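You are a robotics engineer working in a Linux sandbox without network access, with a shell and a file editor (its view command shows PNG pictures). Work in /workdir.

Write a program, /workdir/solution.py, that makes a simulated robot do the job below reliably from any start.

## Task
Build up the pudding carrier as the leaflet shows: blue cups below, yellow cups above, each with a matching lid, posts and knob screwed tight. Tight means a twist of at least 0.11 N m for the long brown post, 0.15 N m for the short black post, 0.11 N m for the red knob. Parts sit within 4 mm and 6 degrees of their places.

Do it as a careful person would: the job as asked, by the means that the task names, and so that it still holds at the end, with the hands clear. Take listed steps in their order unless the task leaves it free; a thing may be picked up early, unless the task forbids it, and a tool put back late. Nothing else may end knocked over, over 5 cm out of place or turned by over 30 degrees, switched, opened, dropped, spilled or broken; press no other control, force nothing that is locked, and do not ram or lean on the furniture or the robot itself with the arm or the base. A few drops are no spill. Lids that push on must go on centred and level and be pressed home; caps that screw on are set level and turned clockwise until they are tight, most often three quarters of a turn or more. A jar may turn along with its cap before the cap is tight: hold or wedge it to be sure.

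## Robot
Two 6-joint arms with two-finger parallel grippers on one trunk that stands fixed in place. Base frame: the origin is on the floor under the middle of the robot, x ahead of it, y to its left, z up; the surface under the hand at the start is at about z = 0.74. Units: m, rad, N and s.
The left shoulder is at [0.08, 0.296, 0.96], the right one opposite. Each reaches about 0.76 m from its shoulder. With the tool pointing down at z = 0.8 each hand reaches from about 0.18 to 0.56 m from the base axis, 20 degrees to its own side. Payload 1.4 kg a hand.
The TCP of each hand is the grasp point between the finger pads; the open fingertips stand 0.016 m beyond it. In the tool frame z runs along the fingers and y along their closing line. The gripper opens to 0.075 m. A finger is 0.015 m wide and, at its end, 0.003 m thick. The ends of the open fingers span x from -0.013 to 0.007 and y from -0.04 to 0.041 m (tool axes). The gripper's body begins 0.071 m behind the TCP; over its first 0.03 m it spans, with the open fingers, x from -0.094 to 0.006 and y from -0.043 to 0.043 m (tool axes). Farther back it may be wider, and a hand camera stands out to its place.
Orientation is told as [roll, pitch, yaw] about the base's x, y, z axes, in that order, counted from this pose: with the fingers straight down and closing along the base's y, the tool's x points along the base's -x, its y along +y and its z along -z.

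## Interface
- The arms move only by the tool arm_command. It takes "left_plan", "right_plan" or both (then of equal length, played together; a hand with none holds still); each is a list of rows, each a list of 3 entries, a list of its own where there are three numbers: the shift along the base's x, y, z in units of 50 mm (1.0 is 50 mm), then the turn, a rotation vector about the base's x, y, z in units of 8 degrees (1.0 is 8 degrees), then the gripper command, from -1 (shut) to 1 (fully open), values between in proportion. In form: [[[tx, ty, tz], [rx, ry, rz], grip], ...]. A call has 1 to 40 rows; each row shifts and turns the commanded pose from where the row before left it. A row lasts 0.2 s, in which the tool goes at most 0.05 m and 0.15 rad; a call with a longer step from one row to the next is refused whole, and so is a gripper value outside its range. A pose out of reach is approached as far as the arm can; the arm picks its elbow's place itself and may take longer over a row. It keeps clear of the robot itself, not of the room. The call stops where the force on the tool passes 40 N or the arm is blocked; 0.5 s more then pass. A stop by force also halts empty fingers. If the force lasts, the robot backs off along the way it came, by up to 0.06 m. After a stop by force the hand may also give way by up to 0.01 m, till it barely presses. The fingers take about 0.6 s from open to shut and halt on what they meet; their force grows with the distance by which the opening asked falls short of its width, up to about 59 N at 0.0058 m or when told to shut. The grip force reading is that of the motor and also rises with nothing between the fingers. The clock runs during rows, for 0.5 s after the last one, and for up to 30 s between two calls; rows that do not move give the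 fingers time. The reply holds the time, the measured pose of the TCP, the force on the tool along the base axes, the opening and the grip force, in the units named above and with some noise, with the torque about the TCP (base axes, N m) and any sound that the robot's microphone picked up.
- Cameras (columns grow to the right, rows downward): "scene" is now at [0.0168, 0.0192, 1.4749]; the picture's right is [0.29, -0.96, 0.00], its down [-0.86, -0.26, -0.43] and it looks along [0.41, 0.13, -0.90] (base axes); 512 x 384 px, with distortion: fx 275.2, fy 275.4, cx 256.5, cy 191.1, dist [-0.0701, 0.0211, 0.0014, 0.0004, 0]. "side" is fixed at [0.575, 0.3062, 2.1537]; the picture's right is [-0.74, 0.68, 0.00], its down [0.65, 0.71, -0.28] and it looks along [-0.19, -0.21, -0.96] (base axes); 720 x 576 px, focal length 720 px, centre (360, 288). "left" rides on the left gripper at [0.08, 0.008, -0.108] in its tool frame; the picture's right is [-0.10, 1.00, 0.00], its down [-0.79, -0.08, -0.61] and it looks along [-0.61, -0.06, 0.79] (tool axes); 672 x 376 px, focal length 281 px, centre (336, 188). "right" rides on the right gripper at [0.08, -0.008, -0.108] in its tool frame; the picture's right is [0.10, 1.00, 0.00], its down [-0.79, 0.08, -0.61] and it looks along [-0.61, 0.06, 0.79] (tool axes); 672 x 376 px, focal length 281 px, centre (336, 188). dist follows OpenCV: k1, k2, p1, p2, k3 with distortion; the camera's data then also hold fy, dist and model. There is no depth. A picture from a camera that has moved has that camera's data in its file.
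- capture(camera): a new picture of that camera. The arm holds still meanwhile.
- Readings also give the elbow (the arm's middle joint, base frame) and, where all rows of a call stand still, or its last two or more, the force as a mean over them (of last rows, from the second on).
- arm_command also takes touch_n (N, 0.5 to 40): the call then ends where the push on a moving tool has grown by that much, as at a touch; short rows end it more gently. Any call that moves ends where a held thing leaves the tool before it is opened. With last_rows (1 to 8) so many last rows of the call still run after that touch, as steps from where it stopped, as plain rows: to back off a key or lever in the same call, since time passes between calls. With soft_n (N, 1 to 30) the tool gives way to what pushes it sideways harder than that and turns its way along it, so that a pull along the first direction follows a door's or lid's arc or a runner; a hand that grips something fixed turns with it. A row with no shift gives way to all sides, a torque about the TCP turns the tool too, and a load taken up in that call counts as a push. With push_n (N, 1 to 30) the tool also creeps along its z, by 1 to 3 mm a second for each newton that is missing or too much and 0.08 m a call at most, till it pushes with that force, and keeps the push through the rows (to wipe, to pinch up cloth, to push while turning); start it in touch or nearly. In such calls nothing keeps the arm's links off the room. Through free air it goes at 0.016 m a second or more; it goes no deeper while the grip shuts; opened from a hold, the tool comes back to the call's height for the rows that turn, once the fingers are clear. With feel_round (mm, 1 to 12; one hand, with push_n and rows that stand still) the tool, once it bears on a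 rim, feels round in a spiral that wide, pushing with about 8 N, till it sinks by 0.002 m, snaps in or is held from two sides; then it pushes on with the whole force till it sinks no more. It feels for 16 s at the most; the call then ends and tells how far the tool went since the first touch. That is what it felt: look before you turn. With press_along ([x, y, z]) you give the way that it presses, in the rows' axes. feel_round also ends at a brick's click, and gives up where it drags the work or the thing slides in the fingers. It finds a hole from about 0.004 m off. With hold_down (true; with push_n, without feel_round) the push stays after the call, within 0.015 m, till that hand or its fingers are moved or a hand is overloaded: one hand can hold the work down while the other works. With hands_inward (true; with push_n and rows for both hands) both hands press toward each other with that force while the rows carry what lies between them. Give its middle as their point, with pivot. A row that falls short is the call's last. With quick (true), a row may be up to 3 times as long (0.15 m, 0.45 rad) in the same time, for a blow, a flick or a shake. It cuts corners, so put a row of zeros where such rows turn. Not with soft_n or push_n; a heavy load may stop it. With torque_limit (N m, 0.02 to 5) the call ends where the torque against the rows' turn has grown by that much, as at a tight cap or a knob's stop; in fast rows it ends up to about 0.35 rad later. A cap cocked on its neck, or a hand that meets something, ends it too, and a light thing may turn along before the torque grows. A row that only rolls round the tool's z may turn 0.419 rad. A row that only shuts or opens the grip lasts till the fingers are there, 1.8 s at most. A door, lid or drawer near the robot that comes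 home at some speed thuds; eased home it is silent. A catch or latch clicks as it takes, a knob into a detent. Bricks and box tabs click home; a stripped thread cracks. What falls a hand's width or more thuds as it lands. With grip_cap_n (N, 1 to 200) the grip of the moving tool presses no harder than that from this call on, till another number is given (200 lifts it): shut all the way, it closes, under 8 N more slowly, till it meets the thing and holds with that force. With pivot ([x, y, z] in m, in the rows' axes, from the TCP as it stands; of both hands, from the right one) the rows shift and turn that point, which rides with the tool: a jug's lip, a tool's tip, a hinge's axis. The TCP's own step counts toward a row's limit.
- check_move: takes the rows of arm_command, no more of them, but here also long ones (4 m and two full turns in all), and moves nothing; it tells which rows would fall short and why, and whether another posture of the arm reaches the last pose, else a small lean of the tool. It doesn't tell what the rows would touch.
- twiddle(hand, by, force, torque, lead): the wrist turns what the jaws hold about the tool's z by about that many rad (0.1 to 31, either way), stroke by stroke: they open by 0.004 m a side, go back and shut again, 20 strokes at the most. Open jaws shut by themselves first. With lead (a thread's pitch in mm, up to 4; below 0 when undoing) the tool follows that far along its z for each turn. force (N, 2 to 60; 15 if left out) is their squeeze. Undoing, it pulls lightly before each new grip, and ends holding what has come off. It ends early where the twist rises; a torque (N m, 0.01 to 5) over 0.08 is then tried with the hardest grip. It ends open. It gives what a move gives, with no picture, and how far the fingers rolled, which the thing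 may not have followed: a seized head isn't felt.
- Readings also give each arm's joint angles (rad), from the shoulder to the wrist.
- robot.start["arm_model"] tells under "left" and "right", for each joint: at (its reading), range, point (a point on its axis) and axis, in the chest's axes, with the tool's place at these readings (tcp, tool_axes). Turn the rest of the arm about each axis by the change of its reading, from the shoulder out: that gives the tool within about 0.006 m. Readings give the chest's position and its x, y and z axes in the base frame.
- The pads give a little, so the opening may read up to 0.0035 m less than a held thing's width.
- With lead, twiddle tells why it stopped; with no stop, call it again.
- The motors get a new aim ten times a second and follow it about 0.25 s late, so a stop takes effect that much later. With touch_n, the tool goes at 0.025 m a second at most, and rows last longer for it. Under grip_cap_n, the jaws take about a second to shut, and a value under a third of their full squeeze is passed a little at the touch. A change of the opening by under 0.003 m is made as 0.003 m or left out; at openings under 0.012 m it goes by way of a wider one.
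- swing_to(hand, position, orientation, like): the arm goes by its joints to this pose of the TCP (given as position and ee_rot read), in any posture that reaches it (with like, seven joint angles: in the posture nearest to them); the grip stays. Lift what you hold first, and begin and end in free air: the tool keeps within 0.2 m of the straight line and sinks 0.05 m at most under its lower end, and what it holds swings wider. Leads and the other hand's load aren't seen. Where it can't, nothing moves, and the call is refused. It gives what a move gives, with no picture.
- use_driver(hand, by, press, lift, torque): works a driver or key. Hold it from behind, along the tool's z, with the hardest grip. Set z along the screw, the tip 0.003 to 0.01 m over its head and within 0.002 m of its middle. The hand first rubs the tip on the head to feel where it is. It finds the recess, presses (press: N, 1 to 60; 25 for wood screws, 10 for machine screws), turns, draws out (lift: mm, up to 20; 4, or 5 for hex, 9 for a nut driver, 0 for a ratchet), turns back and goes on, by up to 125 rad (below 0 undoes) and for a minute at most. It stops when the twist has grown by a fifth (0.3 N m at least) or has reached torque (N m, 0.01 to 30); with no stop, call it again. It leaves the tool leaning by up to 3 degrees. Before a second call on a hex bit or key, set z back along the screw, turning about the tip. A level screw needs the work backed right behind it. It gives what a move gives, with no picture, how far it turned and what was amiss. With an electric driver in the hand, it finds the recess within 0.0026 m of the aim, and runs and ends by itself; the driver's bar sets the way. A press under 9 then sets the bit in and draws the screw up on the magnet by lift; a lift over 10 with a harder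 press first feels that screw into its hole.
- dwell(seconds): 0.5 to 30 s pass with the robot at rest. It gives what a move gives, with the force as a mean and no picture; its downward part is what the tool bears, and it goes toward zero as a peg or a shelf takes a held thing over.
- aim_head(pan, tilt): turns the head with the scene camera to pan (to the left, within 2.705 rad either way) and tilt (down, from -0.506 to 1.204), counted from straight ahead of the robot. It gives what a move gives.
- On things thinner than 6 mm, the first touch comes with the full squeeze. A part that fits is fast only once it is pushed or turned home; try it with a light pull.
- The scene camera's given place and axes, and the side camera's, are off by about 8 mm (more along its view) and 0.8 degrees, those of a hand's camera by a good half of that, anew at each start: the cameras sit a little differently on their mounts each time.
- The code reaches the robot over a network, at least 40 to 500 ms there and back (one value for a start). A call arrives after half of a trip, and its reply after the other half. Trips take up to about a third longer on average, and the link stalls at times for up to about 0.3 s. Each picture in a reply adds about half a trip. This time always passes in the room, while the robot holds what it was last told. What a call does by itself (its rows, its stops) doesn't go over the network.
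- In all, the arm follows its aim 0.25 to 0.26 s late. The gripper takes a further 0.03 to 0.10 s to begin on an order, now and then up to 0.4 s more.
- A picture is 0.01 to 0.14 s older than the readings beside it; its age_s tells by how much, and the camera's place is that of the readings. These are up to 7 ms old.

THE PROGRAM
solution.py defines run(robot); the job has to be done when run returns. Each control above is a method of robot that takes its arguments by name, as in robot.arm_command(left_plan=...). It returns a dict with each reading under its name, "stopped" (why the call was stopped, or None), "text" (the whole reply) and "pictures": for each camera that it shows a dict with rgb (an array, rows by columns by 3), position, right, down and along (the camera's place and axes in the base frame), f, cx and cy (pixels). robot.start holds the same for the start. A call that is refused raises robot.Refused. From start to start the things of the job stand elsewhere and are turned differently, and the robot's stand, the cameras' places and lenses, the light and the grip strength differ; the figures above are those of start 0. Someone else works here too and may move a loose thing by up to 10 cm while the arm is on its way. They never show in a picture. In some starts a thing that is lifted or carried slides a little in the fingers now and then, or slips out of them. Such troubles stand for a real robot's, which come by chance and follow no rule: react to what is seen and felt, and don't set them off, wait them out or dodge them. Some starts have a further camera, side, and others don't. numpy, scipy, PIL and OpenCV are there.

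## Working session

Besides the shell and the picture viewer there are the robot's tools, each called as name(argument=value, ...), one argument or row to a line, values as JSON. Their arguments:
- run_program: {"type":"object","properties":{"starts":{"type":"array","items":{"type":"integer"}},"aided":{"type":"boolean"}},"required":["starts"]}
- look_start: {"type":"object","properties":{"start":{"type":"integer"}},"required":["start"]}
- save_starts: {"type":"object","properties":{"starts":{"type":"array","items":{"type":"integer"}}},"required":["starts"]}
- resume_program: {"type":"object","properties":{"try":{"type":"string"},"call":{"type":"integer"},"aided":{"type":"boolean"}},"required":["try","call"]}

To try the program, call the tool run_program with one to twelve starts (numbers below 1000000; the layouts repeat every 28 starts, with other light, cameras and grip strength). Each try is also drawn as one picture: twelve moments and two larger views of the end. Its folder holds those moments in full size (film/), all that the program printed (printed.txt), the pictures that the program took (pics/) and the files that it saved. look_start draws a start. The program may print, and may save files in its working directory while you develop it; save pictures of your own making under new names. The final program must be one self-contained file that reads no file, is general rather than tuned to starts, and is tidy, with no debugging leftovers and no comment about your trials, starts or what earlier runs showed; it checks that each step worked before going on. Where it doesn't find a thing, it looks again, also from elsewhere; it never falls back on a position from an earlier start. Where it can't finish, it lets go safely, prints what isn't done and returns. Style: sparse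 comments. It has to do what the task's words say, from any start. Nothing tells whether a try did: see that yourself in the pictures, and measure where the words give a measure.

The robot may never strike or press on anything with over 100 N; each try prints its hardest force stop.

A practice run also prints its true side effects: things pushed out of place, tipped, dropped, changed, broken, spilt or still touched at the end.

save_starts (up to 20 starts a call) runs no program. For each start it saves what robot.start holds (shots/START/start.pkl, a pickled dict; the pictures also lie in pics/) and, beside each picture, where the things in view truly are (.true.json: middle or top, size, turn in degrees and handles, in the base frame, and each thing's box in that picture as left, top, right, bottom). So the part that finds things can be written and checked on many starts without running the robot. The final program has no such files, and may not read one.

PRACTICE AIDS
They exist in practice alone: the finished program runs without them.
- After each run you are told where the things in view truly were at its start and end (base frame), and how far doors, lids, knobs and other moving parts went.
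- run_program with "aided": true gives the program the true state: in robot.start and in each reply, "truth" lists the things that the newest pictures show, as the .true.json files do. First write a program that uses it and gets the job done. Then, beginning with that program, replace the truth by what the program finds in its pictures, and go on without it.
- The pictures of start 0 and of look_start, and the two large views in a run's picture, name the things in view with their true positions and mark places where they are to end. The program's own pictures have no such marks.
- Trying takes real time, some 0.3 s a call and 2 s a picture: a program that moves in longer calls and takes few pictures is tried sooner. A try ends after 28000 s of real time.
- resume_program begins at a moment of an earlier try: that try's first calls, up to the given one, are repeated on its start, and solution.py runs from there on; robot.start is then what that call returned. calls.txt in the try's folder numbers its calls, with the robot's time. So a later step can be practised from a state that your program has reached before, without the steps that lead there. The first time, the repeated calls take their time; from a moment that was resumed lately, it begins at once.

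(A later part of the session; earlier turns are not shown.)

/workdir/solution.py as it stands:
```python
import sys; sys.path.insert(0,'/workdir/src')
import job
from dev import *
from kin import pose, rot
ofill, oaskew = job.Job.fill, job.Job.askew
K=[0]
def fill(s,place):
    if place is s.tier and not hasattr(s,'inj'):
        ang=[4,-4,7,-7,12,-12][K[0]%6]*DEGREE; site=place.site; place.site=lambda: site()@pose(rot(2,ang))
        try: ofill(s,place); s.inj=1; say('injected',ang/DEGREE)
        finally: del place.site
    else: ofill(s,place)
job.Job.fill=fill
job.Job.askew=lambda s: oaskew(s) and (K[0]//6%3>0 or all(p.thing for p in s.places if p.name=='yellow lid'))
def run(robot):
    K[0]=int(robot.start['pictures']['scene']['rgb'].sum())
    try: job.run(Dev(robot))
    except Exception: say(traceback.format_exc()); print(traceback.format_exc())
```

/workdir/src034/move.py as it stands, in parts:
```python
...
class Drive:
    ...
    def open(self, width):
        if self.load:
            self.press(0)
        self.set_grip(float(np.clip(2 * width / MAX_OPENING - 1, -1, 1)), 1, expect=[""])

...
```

```bash
cd /workdir && python build.py && python lint.py | grep -v shadows; cp solution.py sol_035.py; wc solution.py; grep -n "#dev\|say(\|truth\|open(" solution.py | head; python -c "import solution; print('ok')"
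```

```text
2689 lines; longest 145
  2689  17424 139917 solution.py
1490:    def open(self, width):
1951:            drive.open(width)
2099:            drive.open(leg.opening)
2144:        drive.open(opening_for(drive.arm.width))
2340:        drive.open(self.opening)
2624:                drive.open(opening_for(drive.arm.width))
ok
```

run_program(
  starts=[132,133,134,135,136,137,138,139,140,141,142,143],
)

```text
start 132: the program ran to its end; ended at 1710 s after 890 calls; force stops 0; side effects: none; picture: runs/035_start132/film.png
truly, at the start (base frame, m): upper tier middle [0.523, -0.373, 0.764], turned -20.0 degrees; blue pudding cup middle [0.609, 0.049, 0.775], turned 154.0 degrees; blue cup lid middle [0.387, 0.145, 0.767], turned -89.0 degrees; blue pudding cup middle [0.502, 0.051, 0.775], turned 175.0 degrees; blue cup lid middle [0.43, 0.034, 0.767], turned -85.0 degrees; blue pudding cup middle [0.327, -0.233, 0.775], turned -50.0 degrees; blue cup lid middle [0.359, -0.337, 0.767], turned -90.0 degrees; yellow pudding cup middle [0.546, 0.155, 0.775], turned 17.0 degrees; yellow cup lid middle [0.301, 0.143, 0.767], turned 176.0 degrees; yellow pudding cup middle [0.605, 0.298, 0.769], turned 51.0 degrees; yellow cup lid middle [0.417, 0.247, 0.767], turned -38.0 degrees; yellow pudding cup middle [0.332, -0.09, 0.775], turned 68.0 degrees; yellow cup lid middle [0.332, -0.461, 0.767], turned 156.0 degrees; long brown post middle [0.341, -0.002, 0.767], turned 63.0 degrees; short black post middle [0.283, -0.347, 0.758], turned 132.0 degrees; red knob middle [0.5, -0.222, 0.767], turned 12.0 degrees
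truly, at the end (base frame, m): upper tier middle [0.479, -0.101, 0.849], turned -89.0 degrees; blue pudding cup middle [0.426, -0.103, 0.788], turned 51.0 degrees; blue cup lid middle [0.426, -0.103, 0.816], turned -33.0 degrees; blue pudding cup middle [0.507, -0.147, 0.788], turned -148.0 degrees; blue cup lid middle [0.508, -0.053, 0.816], turned -24.0 degrees; blue pudding cup middle [0.507, -0.054, 0.788], turned -124.0 degrees; blue cup lid middle [0.507, -0.147, 0.816], turned -143.0 degrees; yellow pudding cup middle [0.505, -0.055, 0.863], turned -57.0 degrees; yellow cup lid middle [0.508, -0.147, 0.891], turned 137.0 degrees; yellow pudding cup middle [0.427, -0.103, 0.863], turned -56.0 degrees; yellow cup lid middle [0.427, -0.104, 0.891], turned 3.0 degrees; yellow pudding cup middle [0.508, -0.147, 0.863], turned -66.0 degrees; yellow cup lid middle [0.505, -0.054, 0.891], turned 128.0 degrees; long brown post middle [0.479, -0.101, 0.819], turned -135.0 degrees; short black post middle [0.479, -0.101, 0.897], turned -84.0 degrees; red knob middle [0.479, -0.101, 0.936], turned -39.0 degrees
Setback: the blue cup can't be set down as it is held
The pudding carrier is built.

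start 133: the program ran to its end; ended at 1902 s after 870 calls; force stops 0; side effects: none; picture: runs/035_start133/film.png
truly, at the start (base frame, m): upper tier middle [0.536, -0.213, 0.764], turned -15.0 degrees; blue pudding cup middle [0.559, 0.2, 0.775], turned -90.0 degrees; blue cup lid middle [0.398, 0.405, 0.767], turned -121.0 degrees; blue pudding cup middle [0.393, 0.295, 0.775], turned 85.0 degrees; blue cup lid middle [0.379, 0.212, 0.767], turned 92.0 degrees; blue pudding cup middle [0.302, -0.098, 0.775], turned -59.0 degrees; blue cup lid middle [0.359, -0.187, 0.767], turned -90.0 degrees; yellow pudding cup middle [0.637, 0.422, 0.769], turned -84.0 degrees; yellow cup lid middle [0.302, 0.283, 0.767], turned 22.0 degrees; yellow pudding cup middle [0.609, 0.301, 0.775], turned 18.0 degrees; yellow cup lid middle [0.315, 0.401, 0.767], turned -170.0 degrees; yellow pudding cup middle [0.479, 0.245, 0.775], turned -171.0 degrees; yellow cup lid middle [0.352, -0.314, 0.767], turned 129.0 degrees; long brown post middle [0.334, 0.137, 0.767], turned -146.0 degrees; short black post middle [0.612, 0.135, 0.764], turned -51.0 degrees; red knob middle [0.3, 0.016, 0.767], turned 48.0 degrees
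truly, at the end (base frame, m): upper tier middle [0.479, 0.051, 0.849], turned 29.0 degrees; blue pudding cup middle [0.426, 0.051, 0.788], turned 19.0 degrees; blue cup lid middle [0.426, 0.051, 0.816], turned 158.0 degrees; blue pudding cup middle [0.506, 0.004, 0.788], turned 139.0 degrees; blue cup lid middle [0.507, 0.004, 0.816], turned 116.0 degrees; blue pudding cup middle [0.506, 0.098, 0.788], turned -6.0 degrees; blue cup lid middle [0.506, 0.096, 0.816], turned -56.0 degrees; yellow pudding cup middle [0.426, 0.051, 0.863], turned -119.0 degrees; yellow cup lid middle [0.507, 0.094, 0.891], turned 79.0 degrees; yellow pudding cup middle [0.504, 0.005, 0.863], turned 30.0 degrees; yellow cup lid middle [0.427, 0.05, 0.891], turned -143.0 degrees; yellow pudding cup middle [0.507, 0.095, 0.863], turned 130.0 degrees; yellow cup lid middle [0.504, 0.006, 0.891], turned -105.0 degrees; long brown post middle [0.479, 0.051, 0.819], turned 139.0 degrees; short black post middle [0.479, 0.051, 0.897], turned -54.0 degrees; red knob middle [0.479, 0.051, 0.936], turned 91.0 degrees
Setback: the left arm stopped: stopped in row 18 (left hand): the held thing left the tool; the commanded pose is now the measured one
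The pudding carrier is built.

start 134: the program ran to its end; ended at 1651 s after 885 calls; force stops 0; side effects: none; picture: runs/035_start134/film.png
truly, at the start (base frame, m): upper tier middle [0.569, -0.335, 0.764], turned -90.0 degrees; blue pudding cup middle [0.567, 0.058, 0.775], turned 54.0 degrees; blue cup lid middle [0.495, 0.221, 0.767], turned 119.0 degrees; blue pudding cup middle [0.384, -0.071, 0.775], turned 57.0 degrees; blue cup lid middle [0.424, 0.044, 0.767], turned 125.0 degrees; blue pudding cup middle [0.409, -0.25, 0.775], turned -90.0 degrees; blue cup lid middle [0.375, -0.411, 0.767], turned 29.0 degrees; yellow pudding cup middle [0.609, 0.137, 0.775], turned -90.0 degrees; yellow cup lid middle [0.393, 0.187, 0.767], turned -34.0 degrees; yellow pudding cup middle [0.685, 0.232, 0.769], turned 76.0 degrees; yellow cup lid middle [0.386, 0.291, 0.762], turned -81.0 degrees; yellow pudding cup middle [0.71, -0.047, 0.767], turned -92.0 degrees; yellow cup lid middle [0.412, -0.492, 0.762], turned 82.0 degrees; long brown post middle [0.457, -0.315, 0.767], turned -11.0 degrees; short black post middle [0.495, 0.024, 0.766], turned -30.0 degrees; red knob middle [0.4, -0.185, 0.767], turned 137.0 degrees
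truly, at the end (base frame, m): upper tier middle [0.529, -0.1, 0.849], turned -90.0 degrees; blue pudding cup middle [0.473, -0.1, 0.788], turned 9.0 degrees; blue cup lid middle [0.556, -0.146, 0.816], turned 90.0 degrees; blue pudding cup middle [0.555, -0.147, 0.788], turned -98.0 degrees; blue cup lid middle [0.472, -0.1, 0.816], turned -175.0 degrees; blue pudding cup middle [0.555, -0.054, 0.788], turned -115.0 degrees; blue cup lid middle [0.556, -0.054, 0.816], turned 9.0 degrees; yellow pudding cup middle [0.557, -0.055, 0.863], turned -129.0 degrees; yellow cup lid middle [0.558, -0.054, 0.891], turned -68.0 degrees; yellow pudding cup middle [0.475, -0.101, 0.863], turned 34.0 degrees; yellow cup lid middle [0.476, -0.102, 0.891], turned 145.0 degrees; yellow pudding cup middle [0.555, -0.145, 0.863], turned 170.0 degrees; yellow cup lid middle [0.556, -0.144, 0.891], turned -174.0 degrees; long brown post middle [0.529, -0.1, 0.819], turned -62.0 degrees; short black post middle [0.529, -0.1, 0.897], turned 86.0 degrees; red knob middle [0.529, -0.1, 0.936], turned 56.0 degrees
Setback: the left arm has run into something
The pudding carrier is built.

start 135: the program ran to its end; ended at 1559 s after 877 calls; force stops 0; side effects: none; picture: runs/035_start135/film.png
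truly, at the start (base frame, m): upper tier middle [0.461, -0.246, 0.764], turned 83.0 degrees; blue pudding cup middle [0.553, 0.139, 0.775], turned 178.0 degrees; blue cup lid middle [0.384, 0.37, 0.767], turned -70.0 degrees; blue pudding cup middle [0.443, 0.246, 0.775], turned 3.0 degrees; blue cup lid middle [0.256, 0.085, 0.767], turned -153.0 degrees; blue pudding cup middle [0.31, -0.16, 0.775], turned -162.0 degrees; blue cup lid middle [0.309, -0.237, 0.767], turned -90.0 degrees; yellow pudding cup middle [0.563, 0.229, 0.775], turned 111.0 degrees; yellow cup lid middle [0.309, 0.237, 0.767], turned -90.0 degrees; yellow pudding cup middle [0.514, 0.34, 0.775], turned 26.0 degrees; yellow cup lid middle [0.283, 0.359, 0.767], turned 109.0 degrees; yellow pudding cup middle [0.408, 0.135, 0.775], turned 83.0 degrees; yellow cup lid middle [0.296, -0.319, 0.767], turned 22.0 degrees; long brown post middle [0.214, 0.187, 0.753], turned 176.0 degrees; short black post middle [0.552, 0.067, 0.765], turned 73.0 degrees; red knob middle [0.303, -0.462, 0.756], turned 32.0 degrees
truly, at the end (base frame, m): upper tier middle [0.428, 0.001, 0.849], turned 32.0 degrees; blue pudding cup middle [0.376, 0.0, 0.788], turned -42.0 degrees; blue cup lid middle [0.456, 0.047, 0.816], turned -40.0 degrees; blue pudding cup middle [0.456, 0.046, 0.788], turned 18.0 degrees; blue cup lid middle [0.456, -0.046, 0.816], turned 171.0 degrees; blue pudding cup middle [0.456, -0.045, 0.788], turned -177.0 degrees; blue cup lid middle [0.376, 0.0, 0.816], turned -25.0 degrees; yellow pudding cup middle [0.375, -0.003, 0.863], turned 68.0 degrees; yellow cup lid middle [0.374, -0.002, 0.891], turned 152.0 degrees; yellow pudding cup middle [0.454, 0.046, 0.863], turned -32.0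 degrees; yellow cup lid middle [0.453, 0.047, 0.891], turned 135.0 degrees; yellow pudding cup middle [0.456, -0.044, 0.863], turned 121.0 degrees; yellow cup lid middle [0.456, -0.043, 0.891], turned 143.0 degrees; long brown post middle [0.429, 0.0, 0.819], turned -27.0 degrees; short black post middle [0.429, 0.0, 0.897], turned -36.0 degrees; red knob middle [0.429, 0.0, 0.936], turned -159.0 degrees
The pudding carrier is built.

start 136: the program ran to its end; ended at 1807 s after 897 calls; force stops 0; side effects: none; picture: runs/035_start136/film.png
truly, at the start (base frame, m): upper tier middle [0.519, -0.185, 0.764], turned -90.0 degrees; blue pudding cup middle [0.636, 0.108, 0.769], turned -122.0 degrees; blue cup lid middle [0.437, 0.442, 0.762], turned -12.0 degrees; blue pudding cup middle [0.478, 0.272, 0.775], turned -85.0 degrees; blue cup lid middle [0.322, 0.178, 0.767], turned 99.0 degrees; blue pudding cup middle [0.32, -0.085, 0.775], turned -125.0 degrees; blue cup lid middle [0.37, -0.196, 0.767], turned 117.0 degrees; yellow pudding cup middle [0.59, 0.318, 0.775], turned 93.0 degrees; yellow cup lid middle [0.397, 0.291, 0.767], turned -129.0 degrees; yellow pudding cup middle [0.599, 0.446, 0.769], turned -75.0 degrees; yellow cup lid middle [0.326, 0.379, 0.767], turned -24.0 degrees; yellow pudding cup middle [0.594, 0.204, 0.775], turned -26.0 degrees; yellow cup lid middle [0.336, -0.314, 0.767], turned 56.0 degrees; long brown post middle [0.393, 0.189, 0.767], turned -163.0 degrees; short black post middle [0.358, 0.088, 0.766], turned 35.0 degrees; red knob middle [0.339, -0.01, 0.767], turned -90.0 degrees
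truly, at the end (base frame, m): upper tier middle [0.479, 0.051, 0.849], turned -89.0 degrees; blue pudding cup middle [0.424, 0.05, 0.788], turned 179.0 degrees; blue cup lid middle [0.424, 0.049, 0.816], turned -139.0 degrees; blue pudding cup middle [0.505, 0.098, 0.788], turned -134.0 degrees; blue cup lid middle [0.505, 0.005, 0.816], turned 89.0 degrees; blue pudding cup middle [0.505, 0.004, 0.788], turned -144.0 degrees; blue cup lid middle [0.506, 0.098, 0.816], turned 146.0 degrees; yellow pudding cup middle [0.505, 0.096, 0.863], turned 135.0 degrees; yellow cup lid middle [0.426, 0.05, 0.891], turned -74.0 degrees; yellow pudding cup middle [0.506, 0.005, 0.863], turned -157.0 degrees; yellow cup lid middle [0.505, 0.096, 0.891], turned 27.0 degrees; yellow pudding cup middle [0.426, 0.049, 0.863], turned -65.0 degrees; yellow cup lid middle [0.507, 0.006, 0.891], turned 166.0 degrees; long brown post middle [0.479, 0.051, 0.819], turned -137.0 degrees; short black post middle [0.479, 0.051, 0.897], turned 126.0 degrees; red knob middle [0.479, 0.051, 0.936], turned -118.0 degrees
Setback: the blue cup doesn't sit in its place
The pudding carrier is built.

start 137: the program ran to its end; ended at 1694 s after 828 calls; force stops 0; side effects: none; picture: runs/035_start137/film.png
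truly, at the start (base frame, m): upper tier middle [0.427, -0.218, 0.764], turned -116.0 degrees; blue pudding cup middle [0.508, 0.141, 0.775], turned -172.0 degrees; blue cup lid middle [0.337, 0.352, 0.767], turned -105.0 degrees; blue pudding cup middle [0.561, 0.006, 0.767], turned 92.0 degrees; blue cup lid middle [0.259, 0.15, 0.767], turned -90.0 degrees; blue pudding cup middle [0.24, -0.397, 0.769], turned -127.0 degrees; blue cup lid middle [0.259, -0.237, 0.767], turned -90.0 degrees; yellow pudding cup middle [0.503, 0.221, 0.775], turned 179.0 degrees; yellow cup lid middle [0.259, 0.237, 0.767], turned -90.0 degrees; yellow pudding cup middle [0.466, 0.351, 0.775], turned -58.0 degrees; yellow cup lid middle [0.238, 0.365, 0.767], turned 76.0 degrees; yellow pudding cup middle [0.181, -0.132, 0.769], turned -2.0 degrees; yellow cup lid middle [0.368, -0.391, 0.762], turned -11.0 degrees; long brown post middle [0.235, 0.085, 0.767], turned -90.0 degrees; short black post middle [0.239, 0.0, 0.792], turned -90.0 degrees; red knob middle [0.202, -0.049, 0.767], turned -105.0 degrees
truly, at the end (base frame, m): upper tier middle [0.378, 0.001, 0.849], turned 152.0 degrees; blue pudding cup middle [0.405, -0.047, 0.788], turned -97.0 degrees; blue cup lid middle [0.406, 0.047, 0.816], turned -140.0 degrees; blue pudding cup middle [0.324, -0.001, 0.788], turned 44.0 degrees; blue cup lid middle [0.404, -0.046, 0.816], turned 139.0 degrees; blue pudding cup middle [0.405, 0.048, 0.788], turned -15.0 degrees; blue cup lid middle [0.324, -0.001, 0.816], turned -30.0 degrees; yellow pudding cup middle [0.403, 0.047, 0.863], turned 25.0 degrees; yellow cup lid middle [0.407, -0.046, 0.891], turned -58.0 degrees; yellow pudding cup middle [0.406, -0.046,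 0.863], turned -101.0 degrees; yellow cup lid middle [0.404, 0.046, 0.891], turned 113.0 degrees; yellow pudding cup middle [0.326, 0.0, 0.863], turned 160.0 degrees; yellow cup lid middle [0.325, 0.001, 0.891], turned 126.0 degrees; long brown post middle [0.379, 0.0, 0.819], turned -156.0 degrees; short black post middle [0.379, 0.0, 0.897], turned -74.0 degrees; red knob middle [0.379, 0.0, 0.936], turned -127.0 degrees
The pudding carrier is built.

start 138: the program ran to its end; ended at 1487 s after 845 calls; force stops 0; side effects: none; picture: runs/035_start138/film.png
truly, at the start (base frame, m): upper tier middle [0.515, -0.168, 0.764], turned -170.0 degrees; blue pudding cup middle [0.531, 0.198, 0.775], turned -45.0 degrees; blue cup lid middle [0.487, 0.416, 0.767], turned -110.0 degrees; blue pudding cup middle [0.504, 0.322, 0.775], turned -153.0 degrees; blue cup lid middle [0.419, 0.196, 0.767], turned -135.0 degrees; blue pudding cup middle [0.323, -0.347, 0.769], turned -29.0 degrees; blue cup lid middle [0.303, -0.15, 0.767], turned -6.0 degrees; yellow pudding cup middle [0.606, 0.287, 0.775], turned -15.0 degrees; yellow cup lid middle [0.316, 0.302, 0.767], turned -43.0 degrees; yellow pudding cup middle [0.595, 0.397, 0.775], turned 128.0 degrees; yellow cup lid middle [0.356, 0.392, 0.767], turned 122.0 degrees; yellow pudding cup middle [0.636, 0.093, 0.769], turned -100.0 degrees; yellow cup lid middle [0.469, -0.34, 0.762], turned 37.0 degrees; long brown post middle [0.341, -0.058, 0.767], turned 35.0 degrees; short black post middle [0.287, 0.118, 0.759], turned -139.0 degrees; red knob middle [0.319, 0.048, 0.767], turned 122.0 degrees
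truly, at the end (base frame, m): upper tier middle [0.479, 0.05, 0.849], turned 149.0 degrees; blue pudding cup middle [0.506, 0.096, 0.788], turned -56.0 degrees; blue cup lid middle [0.506, 0.096, 0.816], turned -57.0 degrees; blue pudding cup middle [0.507, 0.004, 0.788], turned 81.0 degrees; blue cup lid middle [0.508, 0.004, 0.816], turned -76.0 degrees; blue pudding cup middle [0.425, 0.05, 0.788], turned -179.0 degrees; blue cup lid middle [0.424, 0.05, 0.816], turned 143.0 degrees; yellow pudding cup middle [0.504, 0.002, 0.863], turned -77.0 degrees; yellow cup lid middle [0.507, 0.095, 0.891], turned -5.0 degrees; yellow pudding cup middle [0.507, 0.096, 0.863], turned 121.0 degrees; yellow cup lid middle [0.504, 0.001, 0.891], turned 135.0 degrees; yellow pudding cup middle [0.425, 0.049, 0.863], turned -91.0 degrees; yellow cup lid middle [0.425, 0.05, 0.891], turned -172.0 degrees; long brown post middle [0.479, 0.05, 0.819], turned -112.0 degrees; short black post middle [0.479, 0.05, 0.897], turned 98.0 degrees; red knob middle [0.479, 0.05, 0.936], turned -175.0 degrees
Setback: the right arm has run into something
The pudding carrier is built.

start 139: the program ran to its end; ended at 1702 s after 886 calls; force stops 0; side effects: none; picture: runs/035_start139/film.png
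truly, at the start (base frame, m): upper tier middle [0.469, -0.235, 0.764], turned -90.0 degrees; blue pudding cup middle [0.586, -0.008, 0.769], turned 119.0 degrees; blue cup lid middle [0.457, 0.315, 0.767], turned 174.0 degrees; blue pudding cup middle [0.409, 0.237, 0.775], turned -90.0 degrees; blue cup lid middle [0.309, 0.15, 0.767], turned -90.0 degrees; blue pudding cup middle [0.332, -0.162, 0.775], turned 105.0 degrees; blue cup lid middle [0.275, -0.243, 0.767], turned -162.0 degrees; yellow pudding cup middle [0.485, 0.176, 0.775], turned 86.0 degrees; yellow cup lid middle [0.309, 0.237, 0.767], turned -90.0 degrees; yellow pudding cup middle [0.543, 0.324, 0.775], turned -59.0 degrees; yellow cup lid middle [0.32, 0.361, 0.767], turned -80.0 degrees; yellow pudding cup middle [0.584, 0.21, 0.769], turned -115.0 degrees; yellow cup lid middle [0.307, -0.357, 0.767], turned -103.0 degrees; long brown post middle [0.404, 0.154, 0.767], turned -56.0 degrees; short black post middle [0.289, 0.0, 0.792], turned -90.0 degrees; red knob middle [0.293, -0.078, 0.767], turned 179.0 degrees
truly, at the end (base frame, m): upper tier middle [0.429, 0.0, 0.849], turned -89.0 degrees; blue pudding cup middle [0.377, 0.001, 0.788], turned 169.0 degrees; blue cup lid middle [0.377, 0.001, 0.816], turned 79.0 degrees; blue pudding cup middle [0.458, 0.046, 0.788], turned -56.0 degrees; blue pudding cup middle [0.455, -0.046, 0.788], turned 85.0 degrees; blue cup lid middle [0.455, -0.046, 0.816], turned 153.0 degrees; yellow pudding cup middle [0.457, -0.048, 0.863], turned 62.0 degrees; yellow cup lid middle [0.457, -0.049, 0.891], turned -39.0 degrees; yellow pudding cup middle [0.456, 0.046, 0.863], turned -78.0 degrees; yellow cup lid middle [0.457, 0.045, 0.891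], turned -150.0 degrees; yellow pudding cup middle [0.377, -0.001, 0.863], turned -144.0 degrees; yellow cup lid middle [0.377, -0.001, 0.891], turned -154.0 degrees; long brown post middle [0.429, 0.0, 0.819], turned 157.0 degrees; short black post middle [0.429, 0.0, 0.897], turned -51.0 degrees; red knob middle [0.429, 0.0, 0.936], turned -94.0 degrees
Setback: the right arm stopped: stopped in row 5 (right hand): the held thing left the tool; the commanded pose is now the measured one
The pudding carrier is built.

start 140: the program ran to its end; ended at 1744 s after 848 calls; force stops 0; side effects: none; picture: runs/035_start140/film.png
truly, at the start (base frame, m): upper tier middle [0.457, -0.136, 0.764], turned -91.0 degrees; blue pudding cup middle [0.459, 0.25, 0.775], turned -90.0 degrees; blue cup lid middle [0.34, 0.452, 0.767], turned -143.0 degrees; blue pudding cup middle [0.359, 0.337, 0.775], turned -90.0 degrees; blue cup lid middle [0.529, 0.104, 0.763], turned 137.0 degrees; blue pudding cup middle [0.227, 0.008, 0.775], turned 8.0 degrees; blue cup lid middle [0.252, -0.07, 0.767], turned 91.0 degrees; yellow pudding cup middle [0.459, 0.337, 0.775], turned -90.0 degrees; yellow cup lid middle [0.249, 0.265, 0.767], turned -151.0 degrees; yellow pudding cup middle [0.475, 0.437, 0.775], turned 58.0 degrees; yellow cup lid middle [0.23, 0.449, 0.767], turned 139.0 degrees; yellow pudding cup middle [0.35, 0.259, 0.775], turned -56.0 degrees; yellow cup lid middle [0.28, -0.268, 0.767], turned 152.0 degrees; long brown post middle [0.236, 0.167, 0.767], turned 9.0 degrees; short black post middle [0.319, -0.168, 0.766], turned 94.0 degrees; red knob middle [0.334, -0.027, 0.767], turned 175.0 degrees
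truly, at the end (base frame, m): upper tier middle [0.379, 0.101, 0.849], turned -88.0 degrees; blue pudding cup middle [0.407, 0.054, 0.788], turned -124.0 degrees; blue cup lid middle [0.407, 0.055, 0.816], turned -177.0 degrees; blue pudding cup middle [0.324, 0.101, 0.788], turned 106.0 degrees; blue cup lid middle [0.323, 0.102, 0.816], turned 5.0 degrees; blue pudding cup middle [0.405, 0.147, 0.788], turned 23.0 degrees; blue cup lid middle [0.404, 0.147, 0.816], turned 72.0 degrees; yellow pudding cup middle [0.326, 0.097, 0.863], turned -123.0 degrees; yellow cup lid middle [0.405, 0.146, 0.891], turned -98.0 degrees; yellow pudding cup middle [0.406, 0.147, 0.863], turned 0.0 degrees; yellow cup lid middle [0.327, 0.098, 0.891], turned 100.0 degrees; yellow pudding cup middle [0.407, 0.055, 0.863], turned 86.0 degrees; yellow cup lid middle [0.407, 0.056, 0.891], turned 105.0 degrees; long brown post middle [0.379, 0.101, 0.819], turned -68.0 degrees; short black post middle [0.379, 0.101, 0.897], turned 128.0 degrees; red knob middle [0.379, 0.101, 0.936], turned 131.0 degrees
Setback: the left arm stopped: stopped in row 16 (left hand): the held thing left the tool; the commanded pose is now the measured one
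The pudding carrier is built.

start 141: the program ran to its end; ended at 1832 s after 940 calls; force stops 0; side effects: none; picture: runs/035_start141/film.png
truly, at the start (base frame, m): upper tier middle [0.576, -0.191, 0.764], turned 158.0 degrees; blue pudding cup middle [0.667, 0.029, 0.775], turned 176.0 degrees; blue cup lid middle [0.53, 0.404, 0.767], turned -47.0 degrees; blue pudding cup middle [0.494, 0.298, 0.775], turned 155.0 degrees; blue cup lid middle [0.409, 0.2, 0.767], turned -90.0 degrees; blue pudding cup middle [0.354, 0.022, 0.775], turned 38.0 degrees; blue cup lid middle [0.409, -0.187, 0.767], turned -90.0 degrees; yellow pudding cup middle [0.633, 0.338, 0.775], turned 178.0 degrees; yellow cup lid middle [0.409, 0.287, 0.767], turned -90.0 degrees; yellow pudding cup middle [0.664, 0.447, 0.769], turned 158.0 degrees; yellow cup lid middle [0.594, 0.212, 0.767], turned -81.0 degrees; yellow pudding cup middle [0.687, 0.236, 0.769], turned 135.0 degrees; yellow cup lid middle [0.355, -0.277, 0.767], turned -68.0 degrees; long brown post middle [0.686, 0.122, 0.753], turned 0.0 degrees; short black post middle [0.352, 0.11, 0.766], turned -13.0 degrees; red knob middle [0.426, -0.248, 0.767], turned 87.0 degrees
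truly, at the end (base frame, m): upper tier middle [0.529, 0.05, 0.849], turned 149.0 degrees; blue pudding cup middle [0.476, 0.051, 0.788], turned -4.0 degrees; blue cup lid middle [0.557, 0.096, 0.816], turned -157.0 degrees; blue pudding cup middle [0.557, 0.003, 0.788], turned -115.0 degrees; blue cup lid middle [0.476, 0.051, 0.816], turned 5.0 degrees; blue pudding cup middle [0.556, 0.096, 0.788], turned 79.0 degrees; blue cup lid middle [0.558, 0.004, 0.816], turned -160.0 degrees; yellow pudding cup middle [0.557, 0.095, 0.863], turned 157.0 degrees; yellow cup lid middle [0.558, 0.095, 0.891], turned -51.0 degrees; yellow pudding cup middle [0.554, 0.004, 0.863], turned 99.0 degrees; yellow cup lid middle [0.476, 0.05, 0.891], turned -95.0 degrees; yellow pudding cup middle [0.476, 0.05, 0.863], turned 107.0 degrees; yellow cup lid middle [0.553, 0.005, 0.891], turned 41.0 degrees; long brown post middle [0.529, 0.05, 0.819], turned 90.0 degrees; short black post middle [0.529, 0.05, 0.897], turned 104.0 degrees; red knob middle [0.529, 0.05, 0.936], turned 79.0 degrees
Setback: the long post can't be gripped where it lies
The pudding carrier is built.

start 142: the program ran to its end; ended at 1702 s after 961 calls; force stops 0; side effects: none; picture: runs/035_start142/film.png
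truly, at the start (base frame, m): upper tier middle [0.589, -0.258, 0.764], turned 12.0 degrees; blue pudding cup middle [0.712, 0.03, 0.767], turned 88.0 degrees; blue cup lid middle [0.501, 0.392, 0.762], turned 13.0 degrees; blue pudding cup middle [0.517, 0.238, 0.775], turned 83.0 degrees; blue cup lid middle [0.361, 0.13, 0.767], turned 64.0 degrees; blue pudding cup middle [0.383, -0.16, 0.775], turned 67.0 degrees; blue cup lid middle [0.376, -0.246, 0.767], turned 93.0 degrees; yellow pudding cup middle [0.629, 0.237, 0.775], turned 99.0 degrees; yellow cup lid middle [0.409, 0.237, 0.767], turned -90.0 degrees; yellow pudding cup middle [0.603, 0.342, 0.775], turned -59.0 degrees; yellow cup lid middle [0.338, 0.323, 0.762], turned -160.0 degrees; yellow pudding cup middle [0.46, 0.144, 0.775], turned 2.0 degrees; yellow cup lid middle [0.35, -0.377, 0.767], turned -149.0 degrees; long brown post middle [0.389, 0.06, 0.806], turned -90.0 degrees; short black post middle [0.405, -0.029, 0.766], turned -22.0 degrees; red knob middle [0.372, -0.086, 0.767], turned 0.0 degrees
truly, at the end (base frame, m): upper tier middle [0.528, 0.001, 0.849], turned 30.0 degrees; blue pudding cup middle [0.474, 0.002, 0.788], turned 123.0 degrees; blue cup lid middle [0.473, 0.002, 0.816], turned -112.0 degrees; blue pudding cup middle [0.556, -0.046, 0.788], turned 113.0 degrees; blue cup lid middle [0.556, -0.045, 0.816], turned -31.0 degrees; blue pudding cup middle [0.557, 0.046, 0.788], turned 18.0 degrees; blue cup lid middle [0.557, 0.045, 0.816], turned 132.0 degrees; yellow pudding cup middle [0.473, 0.002, 0.863], turned 64.0 degrees; yellow cup lid middle [0.553, -0.045, 0.891], turned -35.0 degrees; yellow pudding cup middle [0.556, 0.046, 0.863], turned -49.0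 degrees; yellow cup lid middle [0.473, 0.003, 0.891], turned 131.0 degrees; yellow pudding cup middle [0.554, -0.044, 0.863], turned -2.0 degrees; yellow cup lid middle [0.556, 0.047, 0.891], turned -27.0 degrees; long brown post middle [0.529, 0.001, 0.819], turned -80.0 degrees; short black post middle [0.529, 0.001, 0.897], turned -175.0 degrees; red knob middle [0.529, 0.001, 0.936], turned -60.0 degrees
The pudding carrier is built.

start 143: the program ran to its end; ended at 2091 s after 970 calls; force stops 0; side effects: none; picture: runs/035_start143/film.png
truly, at the start (base frame, m): upper tier middle [0.568, -0.399, 0.764], turned 92.0 degrees; blue pudding cup middle [0.588, 0.244, 0.775], turned 180.0 degrees; blue cup lid middle [0.589, 0.133, 0.767], turned 18.0 degrees; blue pudding cup middle [0.686, 0.107, 0.769], turned -133.0 degrees; blue cup lid middle [0.405, 0.135, 0.767], turned -7.0 degrees; blue pudding cup middle [0.544, -0.244, 0.775], turned -128.0 degrees; blue cup lid middle [0.412, -0.279, 0.767], turned -36.0 degrees; yellow pudding cup middle [0.686, -0.03, 0.769], turned 65.0 degrees; yellow cup lid middle [0.364, -0.097, 0.767], turned 143.0 degrees; yellow pudding cup middle [0.334, 0.233, 0.77], turned 97.0 degrees; yellow cup lid middle [0.428, 0.225, 0.767], turned -144.0 degrees; yellow pudding cup middle [0.494, 0.045, 0.775], turned 58.0 degrees; yellow cup lid middle [0.389, -0.442, 0.767], turned -55.0 degrees; long brown post middle [0.32, -0.285, 0.753], turned 175.0 degrees; short black post middle [0.34, -0.183, 0.76], turned 138.0 degrees; red knob middle [0.659, -0.112, 0.767], turned 48.0 degrees
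truly, at the end (base frame, m): upper tier middle [0.529, -0.1, 0.849], turned 148.0 degrees; blue pudding cup middle [0.556, -0.148, 0.788], turned 139.0 degrees; blue cup lid middle [0.475, -0.101, 0.816], turned 32.0 degrees; blue pudding cup middle [0.476, -0.1, 0.788], turned -150.0 degrees; blue cup lid middle [0.558, -0.054, 0.816], turned 2.0 degrees; blue pudding cup middle [0.557, -0.053, 0.788], turned -169.0 degrees; yellow pudding cup middle [0.554, -0.148, 0.863], turned 47.0 degrees; yellow cup lid middle [0.476, -0.1, 0.891], turned -155.0 degrees; yellow pudding cup middle [0.476, -0.1, 0.863], turned -11.0 degrees; yellow cup lid middle [0.554, -0.148, 0.891], turned 169.0 degrees; yellow pudding cup middle [0.557, -0.054, 0.863], turned 96.0 degrees; yellow cup lid middle [0.556, -0.053, 0.891], turned 73.0 degrees; long brown post middle [0.529, -0.1, 0.819], turned 41.0 degrees; short black post middle [0.529, -0.1, 0.897], turned 124.0 degrees; red knob middle [0.529, -0.1, 0.936], turned -12.0 degrees; ash pastry board middle [0.509, -0.1, 0.747], turned -90.0 degrees
Setback: the right arm stopped: stopped in row 3 (right hand): the held thing left the tool; the commanded pose is now the measured one
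The pudding carrier is built.
```

View /workdir/runs/035_start139/film.png

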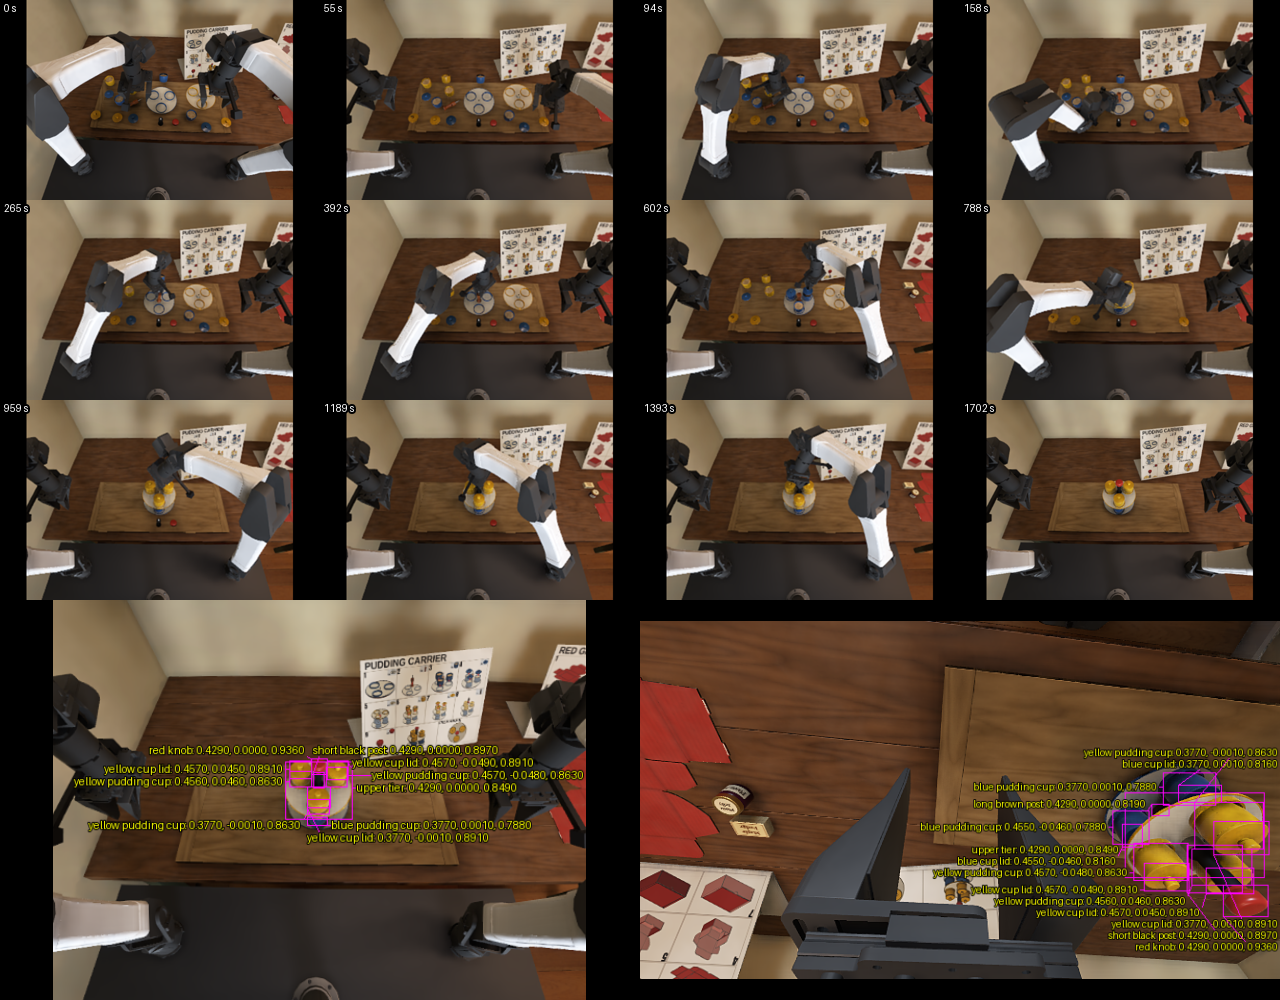

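View /workdir/runs/035_start143/film.png

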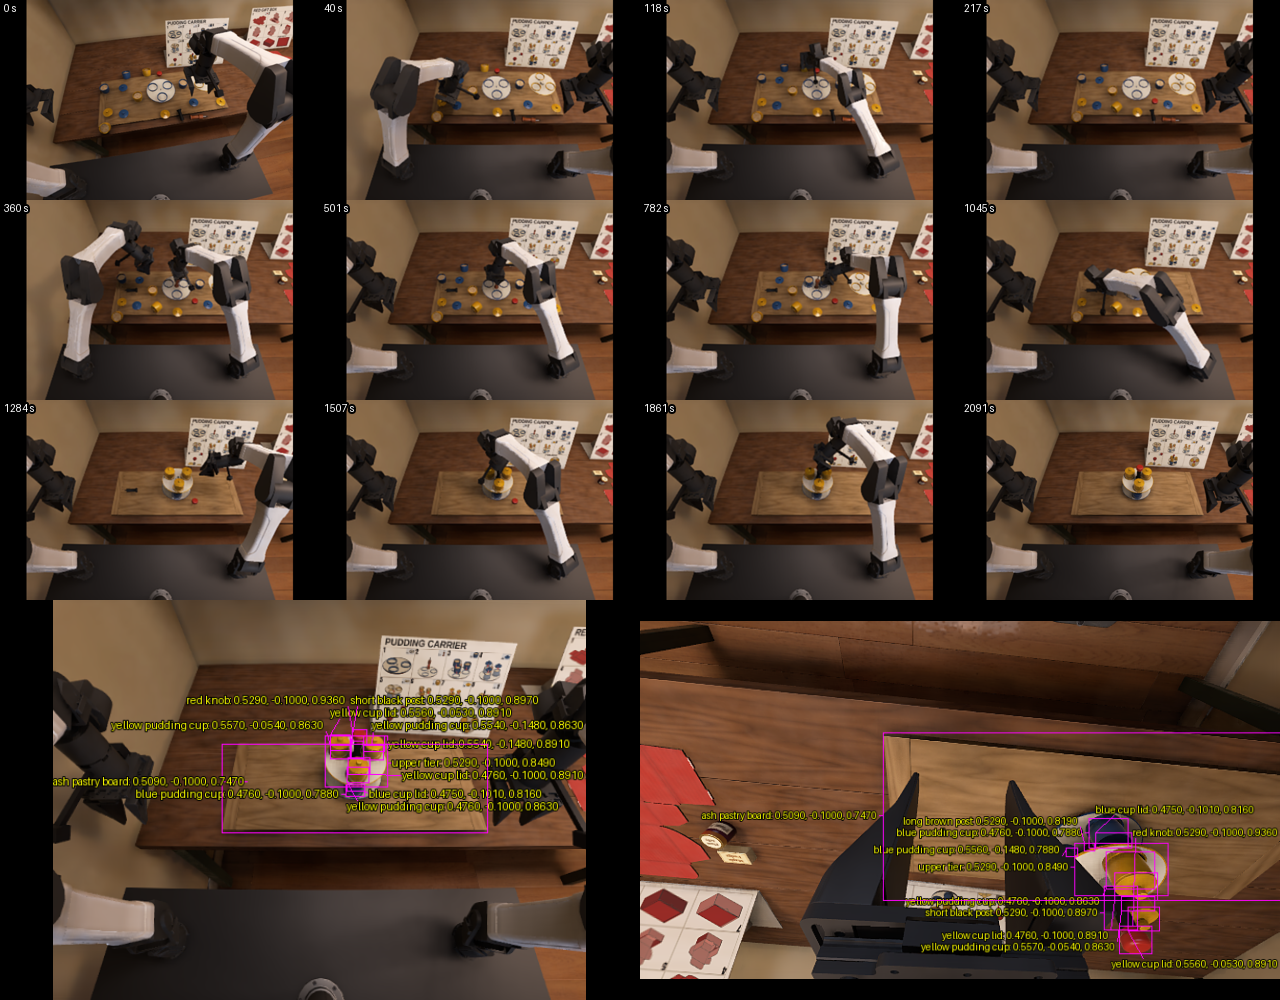

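```bash
cd /workdir && ls runs/035_start139 runs/035_start139/film; ls runs/035_start139/pics | tail -20; ls runs/035_start143/pics | tail -20; cat runs/035_start139/printed.txt; tail -5 runs/035_start139/calls.txt
```

```text
runs/035_start139:
calls.txt
film
film.png
pics
printed.txt
solution.py

runs/035_start139/film:
00_0s.png
01_55s.png
02_94s.png
03_158s.png
04_265s.png
05_392s.png
06_602s.png
07_788s.png
08_959s.png
09_1189s.png
10_1393s.png
11_1702s.png
911_right.json
911_right.png
916_right.json
916_right.png
918_right.json
918_right.png
923_right.json
923_right.png
925_right.json
925_right.png
931_right.json
931_right.png
933_right.json
933_right.png
938_right.json
938_right.png
942_left.json
942_left.png
945_right.json
945_right.png
965_right.json
965_right.png
969_right.json
969_right.png
971_right.json
971_right.png
977_right.json
977_right.png
979_right.json
979_right.png
985_right.json
985_right.png
987_right.json
987_right.png
991_right.json
991_right.png
992_right.json
992_right.png
999_right.json
999_right.png
Setback: the right arm stopped: stopped in row 5 (right hand): the held thing left the tool; the commanded pose is now the measured one
The pudding carrier is built.
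882 1692.2 s capture
883 1695.4 s arm_command
884 1698.4 s arm_command
885 1698.6 s capture
886 1702.0 s arm_command
```

```bash
cd /workdir && python - <<'E'
import glob,os,re
from PIL import Image, ImageDraw
for s in (139,143):
    fs=sorted(glob.glob(f'runs/035_start{s}/pics/*.png'),key=lambda f:int(os.path.basename(f).split('_')[0]))
    print(s,len(fs),[os.path.basename(f) for f in fs[-14:]])
    sel=fs[-12:]
    W,H=504,282
    m=Image.new('RGB',(W*3,H*4))
    for i,f in enumerate(sel):
        im=Image.open(f).convert('RGB')
        if 'scene' not in f and 'side' not in f: im=im.rotate(180)
        im=im.resize((W,H)); ImageDraw.Draw(im).text((4,4),os.path.basename(f),fill=(255,255,0))
        m.paste(im,((i%3)*W,(i//3)*H))
    m.save(f'v/end{s}.png')
E
```

```text
139 272 ['895_right.png', '901_right.png', '903_right.png', '909_right.png', '911_right.png', '916_right.png', '918_right.png', '923_right.png', '925_right.png', '931_right.png', '933_right.png', '938_right.png', '942_left.png', '945_right.png']
143 303 ['979_right.png', '985_right.png', '987_right.png', '991_right.png', '992_right.png', '999_right.png', '1001_right.png', '1006_right.png', '1008_right.png', '1012_right.png', '1014_right.png', '1021_right.png', '1025_left.png', '1028_right.png']
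```

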